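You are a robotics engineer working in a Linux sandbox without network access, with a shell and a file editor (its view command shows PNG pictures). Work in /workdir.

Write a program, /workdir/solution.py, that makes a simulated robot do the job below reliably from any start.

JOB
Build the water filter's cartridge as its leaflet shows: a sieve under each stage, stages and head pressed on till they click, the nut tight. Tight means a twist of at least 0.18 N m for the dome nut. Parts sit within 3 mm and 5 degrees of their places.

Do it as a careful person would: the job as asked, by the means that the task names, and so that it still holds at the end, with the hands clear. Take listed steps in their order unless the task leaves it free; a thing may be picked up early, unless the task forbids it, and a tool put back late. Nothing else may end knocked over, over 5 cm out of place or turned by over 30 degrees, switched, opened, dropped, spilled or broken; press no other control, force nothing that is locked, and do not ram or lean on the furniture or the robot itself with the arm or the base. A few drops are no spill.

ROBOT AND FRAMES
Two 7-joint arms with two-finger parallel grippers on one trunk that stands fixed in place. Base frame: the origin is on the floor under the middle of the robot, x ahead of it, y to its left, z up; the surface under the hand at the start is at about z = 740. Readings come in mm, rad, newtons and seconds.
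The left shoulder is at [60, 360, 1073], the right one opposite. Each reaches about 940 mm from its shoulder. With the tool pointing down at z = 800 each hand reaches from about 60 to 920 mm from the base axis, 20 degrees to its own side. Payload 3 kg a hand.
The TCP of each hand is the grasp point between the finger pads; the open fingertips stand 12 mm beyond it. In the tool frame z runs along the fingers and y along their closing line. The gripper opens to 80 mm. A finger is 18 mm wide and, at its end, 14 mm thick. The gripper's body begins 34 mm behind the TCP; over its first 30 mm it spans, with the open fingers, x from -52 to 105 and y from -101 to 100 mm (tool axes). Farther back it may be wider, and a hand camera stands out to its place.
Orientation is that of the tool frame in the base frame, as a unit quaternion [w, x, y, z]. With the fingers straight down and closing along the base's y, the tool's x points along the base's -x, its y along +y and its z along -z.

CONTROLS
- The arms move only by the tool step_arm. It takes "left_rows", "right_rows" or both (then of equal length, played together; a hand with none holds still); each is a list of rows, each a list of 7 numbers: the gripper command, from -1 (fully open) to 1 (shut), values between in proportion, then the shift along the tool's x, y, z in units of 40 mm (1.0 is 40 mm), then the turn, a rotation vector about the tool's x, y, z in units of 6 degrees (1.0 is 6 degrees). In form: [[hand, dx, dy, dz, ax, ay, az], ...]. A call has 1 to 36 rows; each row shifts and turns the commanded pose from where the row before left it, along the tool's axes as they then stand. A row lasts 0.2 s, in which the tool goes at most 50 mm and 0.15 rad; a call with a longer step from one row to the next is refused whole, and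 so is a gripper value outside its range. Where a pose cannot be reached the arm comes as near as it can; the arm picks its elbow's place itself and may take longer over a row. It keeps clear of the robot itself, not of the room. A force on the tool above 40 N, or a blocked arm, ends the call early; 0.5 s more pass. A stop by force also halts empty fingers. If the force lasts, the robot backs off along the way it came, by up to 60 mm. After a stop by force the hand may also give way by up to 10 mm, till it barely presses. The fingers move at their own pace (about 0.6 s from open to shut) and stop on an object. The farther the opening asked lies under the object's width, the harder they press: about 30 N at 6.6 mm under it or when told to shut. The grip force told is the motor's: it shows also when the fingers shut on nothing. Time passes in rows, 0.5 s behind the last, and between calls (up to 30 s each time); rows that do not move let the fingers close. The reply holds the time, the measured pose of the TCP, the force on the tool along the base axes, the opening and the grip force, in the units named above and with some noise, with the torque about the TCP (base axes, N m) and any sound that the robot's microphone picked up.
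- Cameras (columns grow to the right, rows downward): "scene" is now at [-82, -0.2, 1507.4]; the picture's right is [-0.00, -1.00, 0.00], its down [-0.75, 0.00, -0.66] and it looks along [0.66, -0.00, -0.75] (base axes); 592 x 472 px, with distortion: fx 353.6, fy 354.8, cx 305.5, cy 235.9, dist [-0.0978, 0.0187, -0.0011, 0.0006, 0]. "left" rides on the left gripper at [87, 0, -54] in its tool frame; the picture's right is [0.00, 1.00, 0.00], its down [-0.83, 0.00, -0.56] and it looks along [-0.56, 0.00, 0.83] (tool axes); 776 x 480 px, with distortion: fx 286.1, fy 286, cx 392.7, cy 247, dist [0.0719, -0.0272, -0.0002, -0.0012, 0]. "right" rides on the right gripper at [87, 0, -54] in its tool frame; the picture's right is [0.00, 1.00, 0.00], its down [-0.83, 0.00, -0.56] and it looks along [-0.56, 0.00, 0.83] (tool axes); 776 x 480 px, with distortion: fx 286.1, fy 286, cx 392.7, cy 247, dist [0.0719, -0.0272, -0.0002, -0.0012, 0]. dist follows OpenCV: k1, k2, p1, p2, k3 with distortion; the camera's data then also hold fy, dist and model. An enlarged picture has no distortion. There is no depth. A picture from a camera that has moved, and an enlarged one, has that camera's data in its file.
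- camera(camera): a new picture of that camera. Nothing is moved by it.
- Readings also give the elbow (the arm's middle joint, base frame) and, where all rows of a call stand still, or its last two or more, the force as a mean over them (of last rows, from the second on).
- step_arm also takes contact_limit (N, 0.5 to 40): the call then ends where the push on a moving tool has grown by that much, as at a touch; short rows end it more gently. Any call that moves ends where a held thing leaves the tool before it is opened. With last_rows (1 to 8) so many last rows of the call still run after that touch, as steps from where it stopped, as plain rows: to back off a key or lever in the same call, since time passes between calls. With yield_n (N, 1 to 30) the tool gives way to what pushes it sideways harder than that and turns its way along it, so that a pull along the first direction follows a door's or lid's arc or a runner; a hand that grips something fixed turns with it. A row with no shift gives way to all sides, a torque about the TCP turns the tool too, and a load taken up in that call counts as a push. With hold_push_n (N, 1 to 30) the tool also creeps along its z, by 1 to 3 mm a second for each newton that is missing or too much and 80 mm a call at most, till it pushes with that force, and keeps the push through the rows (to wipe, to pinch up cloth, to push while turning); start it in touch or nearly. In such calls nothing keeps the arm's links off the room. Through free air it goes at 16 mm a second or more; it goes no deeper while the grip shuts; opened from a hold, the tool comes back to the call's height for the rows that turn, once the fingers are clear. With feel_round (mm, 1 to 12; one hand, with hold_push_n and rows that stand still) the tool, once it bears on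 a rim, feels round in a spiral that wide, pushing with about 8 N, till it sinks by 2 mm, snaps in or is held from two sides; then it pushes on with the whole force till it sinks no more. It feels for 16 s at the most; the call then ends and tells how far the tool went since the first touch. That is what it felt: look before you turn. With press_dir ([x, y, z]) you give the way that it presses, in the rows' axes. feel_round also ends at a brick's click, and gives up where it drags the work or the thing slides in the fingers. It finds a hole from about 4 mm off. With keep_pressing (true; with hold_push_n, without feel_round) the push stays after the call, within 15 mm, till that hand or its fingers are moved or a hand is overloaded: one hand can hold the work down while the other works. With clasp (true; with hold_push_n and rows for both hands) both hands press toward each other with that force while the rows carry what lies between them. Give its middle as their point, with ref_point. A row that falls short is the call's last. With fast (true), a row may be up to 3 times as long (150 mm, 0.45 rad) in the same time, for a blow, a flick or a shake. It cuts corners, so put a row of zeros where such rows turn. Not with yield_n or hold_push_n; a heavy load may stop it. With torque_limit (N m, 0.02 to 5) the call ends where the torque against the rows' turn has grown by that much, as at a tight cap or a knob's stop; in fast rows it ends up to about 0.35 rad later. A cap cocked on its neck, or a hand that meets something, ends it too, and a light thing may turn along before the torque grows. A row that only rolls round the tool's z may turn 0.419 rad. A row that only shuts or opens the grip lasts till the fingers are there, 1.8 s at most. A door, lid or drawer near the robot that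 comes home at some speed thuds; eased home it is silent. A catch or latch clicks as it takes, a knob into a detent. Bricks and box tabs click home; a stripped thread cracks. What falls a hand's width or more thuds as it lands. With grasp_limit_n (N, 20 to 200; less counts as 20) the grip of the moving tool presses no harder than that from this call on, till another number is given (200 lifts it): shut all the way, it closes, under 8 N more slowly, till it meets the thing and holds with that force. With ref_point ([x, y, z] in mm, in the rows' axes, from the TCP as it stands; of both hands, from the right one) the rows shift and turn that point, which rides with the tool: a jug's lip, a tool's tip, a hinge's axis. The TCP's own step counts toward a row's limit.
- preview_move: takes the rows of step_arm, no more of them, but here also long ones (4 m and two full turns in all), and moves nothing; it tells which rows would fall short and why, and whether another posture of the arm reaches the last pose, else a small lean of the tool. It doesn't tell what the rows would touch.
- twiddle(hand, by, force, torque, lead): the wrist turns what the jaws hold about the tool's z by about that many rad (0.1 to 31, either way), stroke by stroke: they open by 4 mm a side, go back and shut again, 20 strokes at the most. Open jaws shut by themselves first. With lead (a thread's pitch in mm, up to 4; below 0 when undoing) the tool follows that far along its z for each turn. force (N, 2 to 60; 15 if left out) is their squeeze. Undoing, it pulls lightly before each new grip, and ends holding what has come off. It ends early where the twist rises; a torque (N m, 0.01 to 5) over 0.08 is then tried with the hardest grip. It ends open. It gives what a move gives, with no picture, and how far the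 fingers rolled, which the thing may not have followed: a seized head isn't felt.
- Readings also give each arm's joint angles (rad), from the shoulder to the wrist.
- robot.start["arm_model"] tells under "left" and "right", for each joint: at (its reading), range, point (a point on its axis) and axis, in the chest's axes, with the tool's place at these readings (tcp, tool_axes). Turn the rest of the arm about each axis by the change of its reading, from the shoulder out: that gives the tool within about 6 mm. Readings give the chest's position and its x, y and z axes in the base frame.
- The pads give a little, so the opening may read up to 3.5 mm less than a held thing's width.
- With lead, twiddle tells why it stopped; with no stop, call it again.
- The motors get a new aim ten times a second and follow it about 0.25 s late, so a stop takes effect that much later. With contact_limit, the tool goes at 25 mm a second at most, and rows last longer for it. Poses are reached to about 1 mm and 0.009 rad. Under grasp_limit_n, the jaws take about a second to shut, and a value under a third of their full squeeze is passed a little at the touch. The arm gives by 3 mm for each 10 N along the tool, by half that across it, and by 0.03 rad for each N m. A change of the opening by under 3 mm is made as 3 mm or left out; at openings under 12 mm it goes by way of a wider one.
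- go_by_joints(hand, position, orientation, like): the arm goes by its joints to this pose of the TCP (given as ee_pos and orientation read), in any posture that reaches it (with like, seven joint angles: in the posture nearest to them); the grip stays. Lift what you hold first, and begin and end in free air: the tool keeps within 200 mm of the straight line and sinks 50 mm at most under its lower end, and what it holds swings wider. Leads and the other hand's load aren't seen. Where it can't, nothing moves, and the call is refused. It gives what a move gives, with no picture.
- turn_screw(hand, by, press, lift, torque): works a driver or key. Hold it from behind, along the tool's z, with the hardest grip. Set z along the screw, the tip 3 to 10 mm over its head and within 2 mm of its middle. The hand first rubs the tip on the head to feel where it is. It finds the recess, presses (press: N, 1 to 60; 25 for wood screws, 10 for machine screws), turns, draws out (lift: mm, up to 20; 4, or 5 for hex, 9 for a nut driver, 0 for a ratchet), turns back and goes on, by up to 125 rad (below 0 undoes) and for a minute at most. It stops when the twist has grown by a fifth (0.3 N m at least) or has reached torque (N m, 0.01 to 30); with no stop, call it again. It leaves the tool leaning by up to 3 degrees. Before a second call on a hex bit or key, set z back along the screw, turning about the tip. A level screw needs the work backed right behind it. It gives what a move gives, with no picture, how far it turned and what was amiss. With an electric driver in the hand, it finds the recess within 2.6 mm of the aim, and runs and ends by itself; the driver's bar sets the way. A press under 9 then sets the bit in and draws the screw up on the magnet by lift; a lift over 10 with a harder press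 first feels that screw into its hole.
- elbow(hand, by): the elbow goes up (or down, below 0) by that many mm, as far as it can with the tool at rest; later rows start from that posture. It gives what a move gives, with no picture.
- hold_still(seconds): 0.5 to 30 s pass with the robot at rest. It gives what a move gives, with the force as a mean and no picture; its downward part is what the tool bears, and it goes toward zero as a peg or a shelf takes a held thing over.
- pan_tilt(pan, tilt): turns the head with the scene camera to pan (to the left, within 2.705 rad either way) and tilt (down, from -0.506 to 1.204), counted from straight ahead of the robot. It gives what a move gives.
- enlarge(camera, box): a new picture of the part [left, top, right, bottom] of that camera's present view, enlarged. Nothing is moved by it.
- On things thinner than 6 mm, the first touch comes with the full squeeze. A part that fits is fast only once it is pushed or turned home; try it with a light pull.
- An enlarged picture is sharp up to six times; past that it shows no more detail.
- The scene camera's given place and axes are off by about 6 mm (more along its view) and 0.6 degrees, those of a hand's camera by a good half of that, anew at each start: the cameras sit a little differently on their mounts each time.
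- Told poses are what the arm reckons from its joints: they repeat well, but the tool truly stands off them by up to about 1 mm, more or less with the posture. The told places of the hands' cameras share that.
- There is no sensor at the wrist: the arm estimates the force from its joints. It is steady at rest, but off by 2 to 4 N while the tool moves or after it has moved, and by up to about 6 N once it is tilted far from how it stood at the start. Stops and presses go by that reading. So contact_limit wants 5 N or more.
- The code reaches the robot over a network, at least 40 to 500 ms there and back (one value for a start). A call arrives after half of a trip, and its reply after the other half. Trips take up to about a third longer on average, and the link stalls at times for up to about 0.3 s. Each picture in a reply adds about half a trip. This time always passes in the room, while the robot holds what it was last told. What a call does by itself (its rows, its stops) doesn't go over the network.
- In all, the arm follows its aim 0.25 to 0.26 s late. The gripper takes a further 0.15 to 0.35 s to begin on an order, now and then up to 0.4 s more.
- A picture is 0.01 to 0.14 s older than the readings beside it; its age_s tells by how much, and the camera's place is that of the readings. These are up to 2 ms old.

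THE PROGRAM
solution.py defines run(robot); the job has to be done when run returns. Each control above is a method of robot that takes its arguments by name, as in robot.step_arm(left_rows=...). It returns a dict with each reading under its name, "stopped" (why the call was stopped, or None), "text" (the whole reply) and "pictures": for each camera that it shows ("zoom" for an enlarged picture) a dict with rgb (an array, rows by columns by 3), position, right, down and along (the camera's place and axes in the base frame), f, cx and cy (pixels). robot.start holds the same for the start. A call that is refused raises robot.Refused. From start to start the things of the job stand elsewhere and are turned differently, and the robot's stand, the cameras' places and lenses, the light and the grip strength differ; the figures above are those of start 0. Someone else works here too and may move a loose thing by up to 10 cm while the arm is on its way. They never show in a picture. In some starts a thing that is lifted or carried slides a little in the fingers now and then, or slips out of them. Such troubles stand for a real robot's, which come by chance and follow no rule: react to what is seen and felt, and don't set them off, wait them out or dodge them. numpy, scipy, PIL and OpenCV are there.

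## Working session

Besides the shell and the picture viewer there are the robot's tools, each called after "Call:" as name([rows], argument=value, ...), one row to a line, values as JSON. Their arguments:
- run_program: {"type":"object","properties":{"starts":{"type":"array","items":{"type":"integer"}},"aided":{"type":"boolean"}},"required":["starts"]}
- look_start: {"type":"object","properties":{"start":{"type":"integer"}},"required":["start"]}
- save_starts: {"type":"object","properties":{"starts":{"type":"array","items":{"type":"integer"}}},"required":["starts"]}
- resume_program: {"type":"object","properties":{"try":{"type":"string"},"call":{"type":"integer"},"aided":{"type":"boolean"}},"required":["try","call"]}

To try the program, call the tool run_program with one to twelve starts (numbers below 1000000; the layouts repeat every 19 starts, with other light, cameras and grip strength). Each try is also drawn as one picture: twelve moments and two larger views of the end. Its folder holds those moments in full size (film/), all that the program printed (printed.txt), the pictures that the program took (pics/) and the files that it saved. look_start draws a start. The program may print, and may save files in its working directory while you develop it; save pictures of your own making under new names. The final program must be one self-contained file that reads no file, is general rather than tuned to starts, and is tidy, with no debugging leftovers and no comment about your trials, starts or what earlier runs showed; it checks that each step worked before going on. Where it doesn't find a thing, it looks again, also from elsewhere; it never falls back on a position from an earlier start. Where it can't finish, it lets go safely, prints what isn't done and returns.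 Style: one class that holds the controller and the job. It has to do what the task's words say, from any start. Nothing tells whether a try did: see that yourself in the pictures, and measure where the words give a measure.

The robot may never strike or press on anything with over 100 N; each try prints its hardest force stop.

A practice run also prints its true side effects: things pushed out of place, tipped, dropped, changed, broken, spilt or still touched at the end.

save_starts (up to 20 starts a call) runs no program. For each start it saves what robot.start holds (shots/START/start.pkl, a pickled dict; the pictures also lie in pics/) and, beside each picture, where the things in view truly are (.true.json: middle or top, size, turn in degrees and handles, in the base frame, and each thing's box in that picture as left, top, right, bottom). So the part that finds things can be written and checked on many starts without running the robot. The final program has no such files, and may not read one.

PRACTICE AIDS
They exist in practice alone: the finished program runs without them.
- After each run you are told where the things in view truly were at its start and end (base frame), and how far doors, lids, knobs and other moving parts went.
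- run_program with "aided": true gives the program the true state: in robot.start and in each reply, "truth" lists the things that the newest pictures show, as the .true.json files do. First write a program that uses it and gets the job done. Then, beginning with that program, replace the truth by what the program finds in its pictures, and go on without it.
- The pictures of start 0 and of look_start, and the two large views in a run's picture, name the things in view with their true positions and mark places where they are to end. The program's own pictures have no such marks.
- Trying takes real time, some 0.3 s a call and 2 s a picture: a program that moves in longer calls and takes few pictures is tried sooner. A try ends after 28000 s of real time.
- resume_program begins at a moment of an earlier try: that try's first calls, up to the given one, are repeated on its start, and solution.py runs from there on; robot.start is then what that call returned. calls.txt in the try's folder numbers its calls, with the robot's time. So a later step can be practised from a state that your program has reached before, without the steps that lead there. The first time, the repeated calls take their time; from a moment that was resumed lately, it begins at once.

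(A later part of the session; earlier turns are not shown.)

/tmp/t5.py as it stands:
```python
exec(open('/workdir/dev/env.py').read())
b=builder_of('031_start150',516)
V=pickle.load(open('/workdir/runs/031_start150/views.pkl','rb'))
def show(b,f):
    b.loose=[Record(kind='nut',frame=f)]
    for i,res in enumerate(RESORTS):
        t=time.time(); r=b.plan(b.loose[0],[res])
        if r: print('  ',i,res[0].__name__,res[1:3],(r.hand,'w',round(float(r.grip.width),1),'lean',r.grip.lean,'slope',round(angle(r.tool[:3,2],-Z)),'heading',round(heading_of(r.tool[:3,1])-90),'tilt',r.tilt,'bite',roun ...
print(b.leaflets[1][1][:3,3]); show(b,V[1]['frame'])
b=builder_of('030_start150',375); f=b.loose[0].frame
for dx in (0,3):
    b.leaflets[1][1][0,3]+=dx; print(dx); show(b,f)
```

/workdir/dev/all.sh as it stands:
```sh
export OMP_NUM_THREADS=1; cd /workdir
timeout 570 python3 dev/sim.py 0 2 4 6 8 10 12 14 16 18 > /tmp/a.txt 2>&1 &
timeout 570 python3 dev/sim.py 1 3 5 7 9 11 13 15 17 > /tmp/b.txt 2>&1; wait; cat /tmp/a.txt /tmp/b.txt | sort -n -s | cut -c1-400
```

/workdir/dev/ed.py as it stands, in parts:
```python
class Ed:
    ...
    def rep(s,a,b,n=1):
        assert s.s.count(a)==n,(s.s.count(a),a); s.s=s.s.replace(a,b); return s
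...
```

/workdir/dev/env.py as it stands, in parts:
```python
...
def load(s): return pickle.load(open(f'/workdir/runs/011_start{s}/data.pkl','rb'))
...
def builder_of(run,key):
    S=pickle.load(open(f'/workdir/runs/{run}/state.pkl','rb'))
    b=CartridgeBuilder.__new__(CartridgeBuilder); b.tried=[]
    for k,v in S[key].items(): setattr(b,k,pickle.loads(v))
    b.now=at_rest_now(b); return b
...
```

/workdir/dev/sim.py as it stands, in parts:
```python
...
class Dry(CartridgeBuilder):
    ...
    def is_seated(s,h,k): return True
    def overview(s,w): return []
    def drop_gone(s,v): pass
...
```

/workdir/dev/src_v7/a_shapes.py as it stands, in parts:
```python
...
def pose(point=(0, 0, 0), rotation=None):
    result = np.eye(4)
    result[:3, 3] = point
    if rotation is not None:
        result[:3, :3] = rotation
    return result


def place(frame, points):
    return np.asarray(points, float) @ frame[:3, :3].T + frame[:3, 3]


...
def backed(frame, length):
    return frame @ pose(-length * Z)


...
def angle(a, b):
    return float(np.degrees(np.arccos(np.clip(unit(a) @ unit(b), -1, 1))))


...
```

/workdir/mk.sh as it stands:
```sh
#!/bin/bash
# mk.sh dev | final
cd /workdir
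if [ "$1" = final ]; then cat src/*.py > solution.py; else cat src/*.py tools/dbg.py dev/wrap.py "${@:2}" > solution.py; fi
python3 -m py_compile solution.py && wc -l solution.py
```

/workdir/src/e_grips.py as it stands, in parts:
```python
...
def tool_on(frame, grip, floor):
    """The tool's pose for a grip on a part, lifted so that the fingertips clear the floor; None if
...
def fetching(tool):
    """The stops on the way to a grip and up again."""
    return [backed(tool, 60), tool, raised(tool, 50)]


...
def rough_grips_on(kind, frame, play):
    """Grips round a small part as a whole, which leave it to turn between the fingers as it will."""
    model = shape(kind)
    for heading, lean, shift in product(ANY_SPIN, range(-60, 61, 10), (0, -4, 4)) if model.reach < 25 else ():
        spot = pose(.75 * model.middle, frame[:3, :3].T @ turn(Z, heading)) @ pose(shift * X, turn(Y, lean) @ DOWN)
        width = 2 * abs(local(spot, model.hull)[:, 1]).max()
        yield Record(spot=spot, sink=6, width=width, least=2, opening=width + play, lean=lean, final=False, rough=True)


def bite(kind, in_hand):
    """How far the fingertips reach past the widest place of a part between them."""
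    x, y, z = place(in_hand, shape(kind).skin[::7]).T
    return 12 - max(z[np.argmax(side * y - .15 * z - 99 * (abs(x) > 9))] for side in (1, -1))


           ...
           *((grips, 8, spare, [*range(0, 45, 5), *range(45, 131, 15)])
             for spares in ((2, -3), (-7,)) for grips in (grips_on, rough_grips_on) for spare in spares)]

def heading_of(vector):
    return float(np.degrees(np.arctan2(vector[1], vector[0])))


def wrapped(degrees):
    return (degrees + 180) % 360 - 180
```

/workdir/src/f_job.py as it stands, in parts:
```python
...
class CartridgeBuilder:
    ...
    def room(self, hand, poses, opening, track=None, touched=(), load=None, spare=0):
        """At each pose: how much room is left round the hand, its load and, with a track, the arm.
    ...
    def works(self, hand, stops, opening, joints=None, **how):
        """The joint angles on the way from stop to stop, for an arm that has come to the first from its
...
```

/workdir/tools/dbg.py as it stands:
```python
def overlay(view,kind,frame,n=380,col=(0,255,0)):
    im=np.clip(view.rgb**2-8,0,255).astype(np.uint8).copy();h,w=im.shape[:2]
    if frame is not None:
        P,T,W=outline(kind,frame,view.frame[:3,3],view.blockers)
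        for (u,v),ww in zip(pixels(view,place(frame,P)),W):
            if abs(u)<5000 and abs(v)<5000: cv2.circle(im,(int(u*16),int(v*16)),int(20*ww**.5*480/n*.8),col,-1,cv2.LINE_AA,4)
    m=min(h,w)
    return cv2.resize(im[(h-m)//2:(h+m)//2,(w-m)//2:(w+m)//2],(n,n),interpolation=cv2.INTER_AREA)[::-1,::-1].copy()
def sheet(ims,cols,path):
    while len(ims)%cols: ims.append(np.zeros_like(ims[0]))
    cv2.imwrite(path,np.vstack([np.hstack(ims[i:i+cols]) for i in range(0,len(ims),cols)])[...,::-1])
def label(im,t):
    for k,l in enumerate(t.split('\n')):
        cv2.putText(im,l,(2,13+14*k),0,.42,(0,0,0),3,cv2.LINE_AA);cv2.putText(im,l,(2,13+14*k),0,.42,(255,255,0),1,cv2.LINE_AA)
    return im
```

```bash
cd /workdir && cat > /tmp/t6.py <<'E'
exec(open('/workdir/dev/env.py').read())
b=builder_of('030_start150',375); part=b.loose[0]
V=pickle.load(open('/workdir/runs/030_start150/views.pkl','rb')); f=part.frame=[v for v in V if v.get('n')==68][0]['frame']
b.leaflets[1][1][0,3]+=3
print(f, place(f,[(20.85,0,11.5),(-20.85,0,11.5),(18.15,0,4.8),(19.1,0,20.5)]))
for gs in (grips_on,rough_grips_on):
  for g in gs('nut',f,8):
    t0=backed(f@g.spot,g.sink)
    if abs(wrapped(heading_of(t0[:3,1])-90-180))>20 or t0[0,2]<0 or g.width<30: continue
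    t=tool_on(f,g,b.floor)
    if t is None: print(gs.__name__,g.lean,round(angle(t0[:3,2],-Z)),'None'); continue
    print(gs.__name__,g.lean,round(angle(t[:3,2],-Z)),round(heading_of(t[:3,1])-90),t[:3,3],'bite',bite('nut',np.linalg.inv(t)@f).round(1),'room',b.room('right',fetching(t),g.opening,touched=[part]),'ik',bool(b.works('right',fetching(t),g.opening,touched=[part],spare=-30)))
E
OMP_NUM_THREADS=1 python3 /tmp/t6.py | sed 's/np.float64//g'
```

```text
[[   0.07    0.34    0.94  877.32]
 [   0.98   -0.19   -0.01 -192.21]
 [   0.17    0.92   -0.35  751.84]
 [   0.      0.      0.      1.  ]] [[ 889.64 -171.84  751.44]
 [ 886.55 -212.8   744.22]
 [ 883.16 -174.43  753.3 ]
 [ 897.94 -173.64  748.  ]]
grips_on 110 10 None
grips_on 115 11 None
grips_on 120 14 None
grips_on 125 17 None
grips_on 130 22 None
grips_on 135 26 None
grips_on 140 31 None
grips_on 145 36 None
grips_on 150 40 None
grips_on 155 45 None
grips_on 160 50 None
grips_on 165 55 None
grips_on 170 60 None
rough_grips_on 10 10 -195 [ 883.52 -192.01  755.18] bite 5.0 room [  0.8  -35.58 -12.11] ik False
rough_grips_on 10 10 -195 [ 887.38 -193.05  755.18] bite 5.7 room [ -2.52 -35.74 -15.42] ik False
rough_grips_on 10 10 -195 [ 879.65 -190.98  755.18] bite 4.3 room [  4.11 -32.27  -8.79] ik False
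rough_grips_on 20 20 -195 [ 882.54 -191.75  756.15] bite 3.5 room [ 27.82 -15.67   7.81] ik True
rough_grips_on 20 20 -195 [ 886.4  -192.79  756.15] bite 4.8 room [ 24.5  -18.98   4.49] ik True
rough_grips_on 20 20 -195 [ 878.68 -190.72  756.15] bite 2.1 room [ 31.13 -12.35  11.12] ik True
rough_grips_on 30 30 -195 [ 881.62 -191.51  756.69] bite 2.4 room [37.57 -2.78 20.7 ] ik True
rough_grips_on 30 30 -195 [ 885.49 -192.54  756.69] bite 4.4 room [36.78 -6.09 17.38] ik True
rough_grips_on 30 30 -195 [ 877.76 -190.47  756.69] bite 0.4 room [40.26  0.3  24.01] ik True
rough_grips_on 40 40 -195 [ 880.8  -191.29  756.78] bite 1.8 room [34.26 -1.53 21.94] ik True
rough_grips_on 40 40 -195 [ 884.66 -192.32  756.78] bite 4.4 room [34.26 -4.85 18.62] ik True
rough_grips_on 40 40 -195 [ 876.93 -190.25  756.78] bite -0.8 room [34.26 -0.29 25.26] ik False
rough_grips_on 50 50 -195 [ 880.08 -191.09  756.41] bite 1.7 room [ 26.21 -10.57  23.29] ik False
rough_grips_on 50 50 -195 [ 883.95 -192.13  756.41] bite 4.8 room [ 26.87 -10.57  19.97] ik False
rough_grips_on 50 50 -195 [ 876.22 -190.06  756.41] bite -1.3 room [ 22.93 -10.57  26.6 ] ik False
rough_grips_on 60 60 -195 [ 879.5  -190.94  755.59] bite 2.0 room [  1.52 -11.44  24.7 ] ik False
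rough_grips_on 60 60 -195 [ 883.37 -191.97  755.59] bite 5.5 room [  2.27 -11.44  21.39] ik False
rough_grips_on 60 60 -195 [ 875.64 -189.9   757.59] bite -2.4 room [  0.63 -11.91  28.56] ik False
rough_grips_on 10 10 -180 [ 883.48 -192.28  755.18] bite 2.0 room [  2.49 -34.42 -10.94] ik False
rough_grips_on 10 10 -180 [ 887.48 -192.28  755.18] bite 2.7 room [ -1.03 -35.7  -14.46] ik False
rough_grips_on 10 10 -180 [ 879.48 -192.28  755.18] bite 1.3 room [  6.   -30.9   -7.43] ik False
rough_grips_on 20 20 -180 [ 882.47 -192.28  756.15] bite 0.3 room [ 30.76 -13.75   9.72] ik True
rough_grips_on 20 20 -180 [ 886.47 -192.28  756.15] bite 1.7 room [ 27.24 -17.27   6.2 ] ik True
rough_grips_on 20 20 -180 [ 878.47 -192.28  756.15] bite -1.1 room [ 34.28 -10.24  13.24] ik True
rough_grips_on 30 30 -180 [ 881.52 -192.28  756.69] bite -0.8 room [39.34  0.3  29.16] ik True
rough_grips_on 30 30 -180 [ 885.52 -192.28  756.69] bite 1.2 room [37.46  0.3  25.75] ik True
rough_grips_on 30 30 -180 [ 877.52 -192.28  756.69] bite -2.8 room [40.26  0.3  28.67] ik True
rough_grips_on 40 40 -180 [ 880.67 -192.28  756.78] bite -1.3 room [29.4   0.3  29.76] ik True
rough_grips_on 40 40 -180 [ 884.67 -192.28  756.78] bite 1.3 room [32.4  0.3 27. ] ik True
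rough_grips_on 40 40 -180 [ 876.67 -192.28  756.78] bite -3.9 room [26.6   0.3  29.27] ik True
rough_grips_on 50 50 -180 [ 879.93 -192.28  756.41] bite -1.2 room [ 14.5  -10.57  29.64] ik False
rough_grips_on 50 50 -180 [ 883.93 -192.28  756.41] bite 1.8 room [ 16.43 -10.57  28.36] ik False
rough_grips_on 50 50 -180 [ 875.93 -192.28  756.41] bite -4.3 room [ 12.22 -10.57  29.02] ik False
rough_grips_on 60 60 -180 [ 879.33 -192.28  755.59] bite -0.7 room [ -4.96 -11.44  26.56] ik False
rough_grips_on 60 60 -180 [ 883.33 -192.28  755.59] bite 2.8 room [ -4.4  -11.44  26.56] ik False
rough_grips_on 60 60 -180 [ 875.33 -192.28  755.59] bite -4.1 room [ -5.4  -11.44  26.56] ik False
rough_grips_on 10 10 -165 [ 883.52 -192.55  755.18] bite -0.8 room [  1.39 -35.42 -11.94] ik False
rough_grips_on 10 10 -165 [ 887.38 -191.52  755.18] bite -0.1 room [ -2.09 -35.75 -15.42] ik False
rough_grips_on 10 10 -165 [ 879.65 -193.59  755.18] bite -1.5 room [  4.87 -31.94  -8.46] ik False
rough_grips_on 20 20 -165 [ 882.54 -192.82  756.15] bite 2.2 room [ 29.43 -14.9    8.58] ik True
rough_grips_on 20 20 -165 [ 886.4  -191.78  756.15] bite 3.5 room [ 25.95 -18.37   5.1 ] ik True
rough_grips_on 20 20 -165 [ 878.68 -193.85  756.15] bite 0.8 room [ 32.9  -11.42  12.06] ik True
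rough_grips_on 30 30 -165 [ 881.62 -193.06  756.69] bite 0.6 room [39.86  0.3  26.58] ik True
rough_grips_on 30 30 -165 [ 885.49 -192.03  756.69] bite 2.6 room [36.93 -0.38 23.1 ] ik True
rough_grips_on 30 30 -165 [ 877.76 -194.1   756.69] bite -0.1 room [39.3  0.3 28.5] ik True
rough_grips_on 40 40 -165 [ 880.8  -193.28  756.78] bite -1.3 room [34.26  0.3  27.82] ik True
rough_grips_on 40 40 -165 [ 884.66 -192.25  756.78] bite 1.3 room [34.26  0.3  24.34] ik True
rough_grips_on 40 40 -165 [ 876.93 -194.32  756.78] bite -1.7 room [34.26  0.3  28.57] ik True
rough_grips_on 50 50 -165 [ 880.08 -193.47  756.41] bite -2.5 room [ 22.63 -10.57  28.95] ik False
rough_grips_on 50 50 -165 [ 883.95 -192.44  756.41] bite 0.5 room [ 23.84 -10.57  25.7 ] ik False
rough_grips_on 50 50 -165 [ 876.22 -194.51  756.41] bite -5.6 room [ 21.59 -10.57  29.09] ik False
rough_grips_on 60 60 -165 [ 879.5  -193.63  755.59] bite -0.5 room [  6.56 -11.44  26.56] ik False
rough_grips_on 60 60 -165 [ 883.37 -192.59  755.59] bite 3.0 room [  6.56 -11.44  26.56] ik False
rough_grips_on 60 60 -165 [ 875.64 -194.66  755.59] bite -3.9 room [  6.56 -11.44  26.56] ik False
```

```bash
cd /workdir && python3 - <<'E'
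exec(open('/workdir/dev/ed.py').read())
with Ed('src/e_grips.py') as e:
    e.rep('''             for spares in ((2, -3), (-7,)) for grips in (grips_on, rough_grips_on) for spare in spares)]''',
'''             for grips, spare in ((grips_on, 2), (grips_on, -3), (rough_grips_on, -3), (grips_on, -7),
                                  (rough_grips_on, -7)))]''')
    e.rep('''else ():
        spot = pose(.75''','''else ():
        shift -= 4 * np.sign(lean)  # the lower corner of a leaning fingertip is to come beside the part
        spot = pose(.75''')
E
OMP_NUM_THREADS=1 python3 /tmp/t5.py | sed 's/np.float64//g'; OMP_NUM_THREADS=1 python3 /tmp/t6.py | grep True;  ./mk.sh dev /tmp/res.py
```

```text
[ 919.58 -265.25  740.  ]
   8 grips_on (8, -3) ('right', 'w', 41.7, 'lean', 35, 'slope', 35, 'heading', -161, 'tilt', 0, 'bite', (8.4)) 0.2s
   9 rough_grips_on (8, -3) ('right', 'w', 40.6, 'lean', 30, 'slope', 30, 'heading', -180, 'tilt', 0, 'bite', (6.7)) 1.5s
   10 grips_on (8, -7) ('right', 'w', 41.7, 'lean', 30, 'slope', 30, 'heading', -161, 'tilt', 0, 'bite', (8.4)) 0.2s
   11 rough_grips_on (8, -7) ('right', 'w', 40.6, 'lean', 30, 'slope', 30, 'heading', -180, 'tilt', 0, 'bite', (6.7)) 1.5s
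0
   9 rough_grips_on (8, -3) ('right', 'w', 41.3, 'lean', 30, 'slope', 30, 'heading', -165, 'tilt', 90, 'bite', (2.8)) 1.5s
   11 rough_grips_on (8, -7) ('right', 'w', 41.5, 'lean', 30, 'slope', 30, 'heading', -180, 'tilt', 90, 'bite', (3.9)) 1.8s
3
   9 rough_grips_on (8, -3) ('right', 'w', 41.5, 'lean', 30, 'slope', 30, 'heading', -180, 'tilt', 90, 'bite', (3.9)) 1.7s
   11 rough_grips_on (8, -7) ('right', 'w', 43.6, 'lean', 30, 'slope', 30, 'heading', -195, 'tilt', 90, 'bite', (5.2)) 1.9s
rough_grips_on 20 20 -195 [ 886.4  -192.79  756.15] bite 4.8 room [ 24.5  -18.98   4.49] ik True
rough_grips_on 20 20 -195 [ 890.27 -193.82  756.15] bite 6.2 room [ 21.18 -22.3    1.18] ik True
rough_grips_on 20 20 -195 [ 882.54 -191.75  756.15] bite 3.5 room [ 27.82 -15.67   7.81] ik True
rough_grips_on 30 30 -195 [ 885.49 -192.54  756.69] bite 4.4 room [36.78 -6.09 17.38] ik True
rough_grips_on 30 30 -195 [ 889.35 -193.58  756.69] bite 6.4 room [35.43 -9.41 14.07] ik True
rough_grips_on 30 30 -195 [ 881.62 -191.51  756.69] bite 2.4 room [37.57 -2.78 20.7 ] ik True
rough_grips_on 40 40 -195 [ 884.66 -192.32  756.78] bite 4.4 room [34.26 -4.85 18.62] ik True
rough_grips_on 40 40 -195 [ 888.52 -193.36  756.78] bite 7.0 room [34.26 -8.17 15.31] ik True
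rough_grips_on 40 40 -195 [ 880.8  -191.29  756.78] bite 1.8 room [34.26 -1.53 21.94] ik True
rough_grips_on 20 20 -180 [ 886.47 -192.28  756.15] bite 1.7 room [ 27.24 -17.27   6.2 ] ik True
rough_grips_on 20 20 -180 [ 890.47 -192.28  756.15] bite 3.0 room [ 23.73 -20.79   2.68] ik True
rough_grips_on 20 20 -180 [ 882.47 -192.28  756.15] bite 0.3 room [ 30.76 -13.75   9.72] ik True
rough_grips_on 30 30 -180 [ 885.52 -192.28  756.69] bite 1.2 room [37.46  0.3  25.75] ik True
rough_grips_on 30 30 -180 [ 889.52 -192.28  756.69] bite 3.2 room [35.42 -1.24 22.23] ik True
rough_grips_on 30 30 -180 [ 881.52 -192.28  756.69] bite -0.8 room [39.34  0.3  29.16] ik True
rough_grips_on 40 40 -180 [ 884.67 -192.28  756.78] bite 1.3 room [32.4  0.3 27. ] ik True
rough_grips_on 40 40 -180 [ 888.67 -192.28  756.78] bite 3.8 room [34.26  0.   23.48] ik True
rough_grips_on 40 40 -180 [ 880.67 -192.28  756.78] bite -1.3 room [29.4   0.3  29.76] ik True
rough_grips_on 20 20 -165 [ 886.4  -191.78  756.15] bite 3.5 room [ 25.95 -18.37   5.1 ] ik True
rough_grips_on 20 20 -165 [ 890.27 -190.75  756.15] bite 0.1 room [ 22.47 -21.85   1.62] ik True
rough_grips_on 20 20 -165 [ 882.54 -192.82  756.15] bite 2.2 room [ 29.43 -14.9    8.58] ik True
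rough_grips_on 30 30 -165 [ 885.49 -192.03  756.69] bite 2.6 room [36.93 -0.38 23.1 ] ik True
rough_grips_on 30 30 -165 [ 889.35 -190.99  756.69] bite 3.3 room [37.5  -3.86 19.62] ik True
rough_grips_on 30 30 -165 [ 881.62 -193.06  756.69] bite 0.6 room [39.86  0.3  26.58] ik True
rough_grips_on 40 40 -165 [ 884.66 -192.25  756.78] bite 1.3 room [34.26  0.3  24.34] ik True
rough_grips_on 40 40 -165 [ 888.52 -191.21  756.78] bite 0.7 room [34.26 -2.61 20.86] ik True
rough_grips_on 40 40 -165 [ 880.8  -193.28  756.78] bite -1.3 room [34.26  0.3  27.82] ik True
1859 solution.py
```

Call:
resume_program(try="030_start150", call=389)

```text
start 150: the program ran to its end; ended at 982 s after 146 calls; force stops 0; side effects: none; picture: runs/032_start150/film.png
truly, at the start (base frame, mm): sieve disc middle [690.0, 77.0, 758.0], turned -86.0 degrees; sieve disc middle [679.0, 161.0, 758.0], turned -86.0 degrees; sieve disc middle [603.0, 101.0, 758.0], turned -86.0 degrees; sieve disc middle [527.0, 174.0, 753.0], turned -133.0 degrees; rubber seal middle [629.0, -188.0, 762.0], turned -86.0 degrees; ceramic dome middle [721.0, -329.0, 774.0], turned 88.0 degrees; clay bead stage middle [821.0, -372.0, 775.0], turned 89.0 degrees; sand stage middle [636.0, 304.0, 770.0], turned -107.0 degrees; zeolite stage middle [843.0, -266.0, 775.0], turned 68.0 degrees; carbon stage middle [788.0, 128.0, 775.0], turned 118.0 degrees; cartridge head middle [480.0, 93.0, 760.0], turned -178.0 degrees; dome nut middle [887.0, -192.0, 749.0], turned -94.0 degrees; mineral stone cage middle [704.0, -47.0, 784.0], turned -86.0 degrees; filter parts board middle [704.0, -47.0, 750.0], turned -86.0 degrees
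truly, at the end (base frame, mm): rubber seal middle [707.0, -47.0, 974.0], turned -78.0 degrees; ceramic dome middle [706.0, -47.0, 999.0], turned 111.0 degrees; clay bead stage middle [706.0, -48.0, 829.0], turned 100.0 degrees; sand stage middle [706.0, -48.0, 864.0], turned -52.0 degrees; zeolite stage middle [706.0, -48.0, 899.0], turned 92.0 degrees; carbon stage middle [706.0, -48.0, 934.0], turned 100.0 degrees; cartridge head middle [706.0, -48.0, 988.0], turned 71.0 degrees; dome nut middle [706.0, -48.0, 1032.0], turned -74.0 degrees
The cartridge is built.
```

```bash
cd /workdir && grep -E "plan nut|inspect|!!" runs/032_start150/log.txt | cut -c1-200; grep -E "hunt|survey|DONE|gone" runs/030_start124/log.txt | head -70 | cut -c1-150; bash dev/all.sh 2>&1 | tail -25
```

```text
[709s c385]  plan nut ('right', 'w', 41.7, 'open', 50, 'lean', 35, 'slope', 35, 'heading', -162, 'tilt', 0, 'spare', -5) 0.9s
[719s c388]   seek#1 inspect nut mark 0.75 score 1536 at [ 898.8 -158.8  736.2] tilt 3.8 vs guess [-0.3 -1.5 -3.9]
[747s c400]   seek#2 inspect nut mark 0.74 score 1366 at [ 509.4 -113.6  739.3] tilt 0.1 vs guess [-0.5 -0.1 -0.7]
[753s c404]  plan nut ('right', 'w', 19.0, 'open', 41, 'lean', 0, 'slope', 0, 'heading', -31, 'tilt', None, 'spare', 0) 0.1s
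[758s c407]   seek#3 inspect nut mark 0.78 score 1302 at [ 509.3 -114.3  739.7] tilt 0.4 vs guess [-0.1 -0.7  0.4]
[77s c39] survey
[83s c45]   seek#10 hunt carbon stage mark 0.16 score 485 at [ 626.3 -121.4  796. ] tilt 155.9 vs guess [-2.2 -4.5 44. ]
[83s c45]   seek#11 hunt head mark 0.82 score 4588 at [ 632.3 -110.4  751.7] tilt 0.4 vs guess [ 7.5 10.9 -0.3]
[83s c46]   seek#12 hunt carbon stage mark 0.67 score 2191 at [595.7 359.8 743.8] tilt 2.8 vs guess [ 1.6 12.1 -8.2]
[83s c47]   seek#13 hunt clay stage mark 0.80 score 9573 at [ 587.1 -223.5  752.5] tilt 0.2 vs guess [-4.5 42.7  0.5]
[83s c48]   seek#14 hunt sand stage mark 0.66 score 5314 at [463.3 292.5 741.5] tilt 0.1 vs guess [1.3 6.8 0.1]
[83s c49]   seek#15 hunt zeolite stage mark 0.74 score 8569 at [747.5 -62.3 752.3] tilt 0.1 vs guess [-25.9  29.3   0.3]
[83s c50]   seek#16 hunt seal mark 0.80 score 1877 at [ 547.1 -120.6  760.4] tilt 0.9 vs guess [-0.5 -2.1  8.4]
[83s c51]   seek#17 hunt sieve mark 0.37 score 403 at [ 493.1 -219.2  761.3] tilt 7.8 vs guess [-3.9  0.7  9.3]
[83s c51]   seek#18 hunt dome mark 0.85 score 3152 at [ 496.9 -219.5  751.4] tilt 0.2 vs guess [-1.6  0.6 -0.6]
[83s c52]   seek#19 hunt sieve mark 0.76 score 1841 at [542.5 172.1 750.1] tilt 0.3 vs guess [-0.   7.4 -1.9]
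[83s c53]   seek#20 hunt sieve mark 0.73 score 1728 at [750.1 130.9 749.7] tilt 0.3 vs guess [ 2.5  6.6 -2.3]
[83s c54]   seek#21 hunt sieve mark 0.74 score 1840 at [628.  141.7 750.3] tilt 0.4 vs guess [ 1.9  7.3 -1.7]
[83s c55]   seek#22 hunt sieve mark 0.76 score 1809 at [623.  226.8 750.9] tilt 0.2 vs guess [ 2.   8.9 -1.1]
[83s c56]   seek#23 hunt nut mark 0.67 score 1511 at [ 602.3 -357.5  754.8] tilt 124.4 vs guess [ 1.2  5.1 14.8]
[134s c58] DONE get_bearings
[136s c61] !gone sand stage [463.2 292.7 741.4]
[136s c61] survey
[146s c67]   seek#24 hunt sand stage mark 0.66 score 5264 at [463.3 292.4 741.4] tilt 0.1 vs guess [1.2 6.7 0. ]
[158s c69] DONE lay_out
[164s c72] !gone sand stage [463.3 292.4 741.4]
[164s c72] survey
[173s c78]   seek#25 hunt sand stage mark 0.66 score 5296 at [463.2 292.4 741.1] tilt 0.1 vs guess [ 1.2  6.7 -0.3]
[222s c100] DONE lay_in sieve
[230s c105] !gone sand stage [463.3 292.1 741.4]
[230s c105] survey
[238s c111]   seek#30 hunt sand stage mark 0.66 score 5166 at [463.3 292.5 741.1] tilt 0.1 vs guess [ 1.3  6.8 -0.3]
[290s c130] DONE press_on clay stage
[297s c135] !gone sand stage [463.3 292.2 741.4]
[297s c135] survey
[306s c141]   seek#34 hunt sand stage mark 0.64 score 4448 at [463.4 292.2 741.4] tilt 0.2 vs guess [1.4 6.6 0. ]
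[360s c166] DONE lay_in sieve
[365s c170] !gone sand stage [463.4 292.3 741.4]
[365s c170] survey
[373s c176]   seek#39 hunt sand stage mark 0.65 score 4277 at [463.1 291.9 741.2] tilt 0.2 vs guess [ 1.   6.2 -0.2]
[425s c198] DONE press_on sand stage
[469s c221] DONE lay_in sieve
[518s c244] DONE press_on zeolite stage
[569s c273] DONE lay_in sieve
[616s c296] DONE press_on carbon stage
[664s c319] DONE press_on head
[747s c359] DONE slip_on seal
[802s c384] DONE lay_in dome
[929s c441] DONE start_nut nut
[1096s c523] DONE tighten
[1114s c530] DONE clear_hands
  File "<string>", line 1108, in lookouts
  File "<string>", line 1114, in map_table
  File "<string>", line 617, in find_table
  File "<string>", line 603, in plan_of
IndexError: list index out of range
Traceback (most recent call last):
  File "/workdir/dev/sim.py", line 105, in <module>
    for n in sys.argv[1:]: dry(int(n))
                           ~~~^^^^^^^^
  File "/workdir/dev/sim.py", line 98, in dry
    try: b.build()
         ~~~~~~~^^
  File "<string>", line 1754, in build
  File "/workdir/dev/sim.py", line 83, in persist
    t=time.time(); r=super().persist(step,*kind)
                     ~~~~~~~~~~~~~~~^^^^^^^^^^^^
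  File "<string>", line 1739, in persist
  File "/workdir/dev/sim.py", line 75, in get_bearings
    for _ in s.lookouts([]): pass
             ~~~~~~~~~~^^^^
  File "<string>", line 1108, in lookouts
  File "<string>", line 1114, in map_table
  File "<string>", line 617, in find_table
  File "<string>", line 603, in plan_of
IndexError: list index out of range
```

```bash
cd /workdir && grep -n "def overview" dev/sim.py && sed -i 's/^    def overview/    def map_table(s,views): pass\n    def overview/' dev/sim.py && bash dev/all.sh 2>&1 | tail -22 | cut -c1-200; ./mk.sh dev
```

```text
57:    def overview(s,w): return []
0 29s rows 2145 gbj 7 head:r w10 o32 lean85 sl28 tilt20 3s | OK
1 16s rows 2074 gbj 6 nut:r w4 o26 lean0 sl0 tilt0 0s | OK
2 82s rows 2184 gbj 5 nut:r w38 o46 lean-10 sl10 tilt120 sp- 4s | lies | nut:r w39 o47 lean50 sl50 tilt45 sp- 28s | lies | nut:r w36 o44 lean50 sl50 tilt45 sp- 29s | slow ('nut',) 63 | OK
3 22s rows 2193 gbj 8 *sieve:l w11 o33 lean0 sl0 tilt0 0s | *head:r w10 o32 lean-85 sl28 tilt30 3s | OK
4 35s rows 2186 gbj 10 *head:r w10 o32 lean-75 sl39 tilt20 3s | nut:l w42 o50 lean-30 sl30 tilt40 sp- 13s | OK
5 14s rows 1978 gbj 8 OK
6 23s rows 2117 gbj 5 *sieve:l w11 o19 lean0 sl0 tilt0 0s | *dome:r w58 o80 lean0 sl0 tilt0 0s | OK
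7 15s rows 1998 gbj 5 OK
8 22s rows 2110 gbj 5 *zeolite:l w58 o80 lean-5 sl5 tilt0 0s | OK
9 21s rows 2175 gbj 8 *sieve:l w11 o33 lean0 sl0 tilt0 0s | *nut:r w4 o26 lean10 sl10 tilt0 0s | OK
10 28s rows 2135 gbj 7 nut:r w42 o50 lean-75 sl49 tilt40 3s | OK
11 20s rows 2154 gbj 8 *dome:r w58 o80 lean-5 sl5 tilt0 0s | nut:r w4 o12 lean0 sl17 tilt0 sp- 0s | OK
12 16s rows 2023 gbj 5 OK
13 28s rows 2247 gbj 7 *zeolite:r w58 o80 lean-10 sl10 tilt0 0s | *head:r w10 o32 lean-70 sl45 tilt20 2s | sand:l w58 o80 lean-35 sl56 tiltNone 0s | OK
14 25s rows 2142 gbj 10 *head:r w10 o32 lean-65 sl36 tilt10 3s | *nut:r w4 o26 lean0 sl0 tilt0 0s | carbon:l w58 o80 lean-35 sl55 tiltNone 0s | OK
15 15s rows 2034 gbj 5 OK
16 14s rows 2049 gbj 5 *nut:r w42 o50 lean15 sl15 tilt0 0s | OK
17 62s rows 2391 gbj 9 [Setback: there is no clear way for the left arm.] | *sieve:l w11 o33 lean0 sl16 tilt0 0s | *head:l w10 o32 lean-60 sl52 tilt10 3s | nut:r w41 o49 lean30 sl30 tilt90 sp- 2s | li
18 28s rows 2277 gbj 8 *carbon:l w58 o80 lean75 sl22 tilt20 3s | *head:r w10 o18 lean-80 sl33 tilt30 3s | *nut:r w4 o26 lean0 sl0 tilt0 0s | OK
1849 solution.py
```

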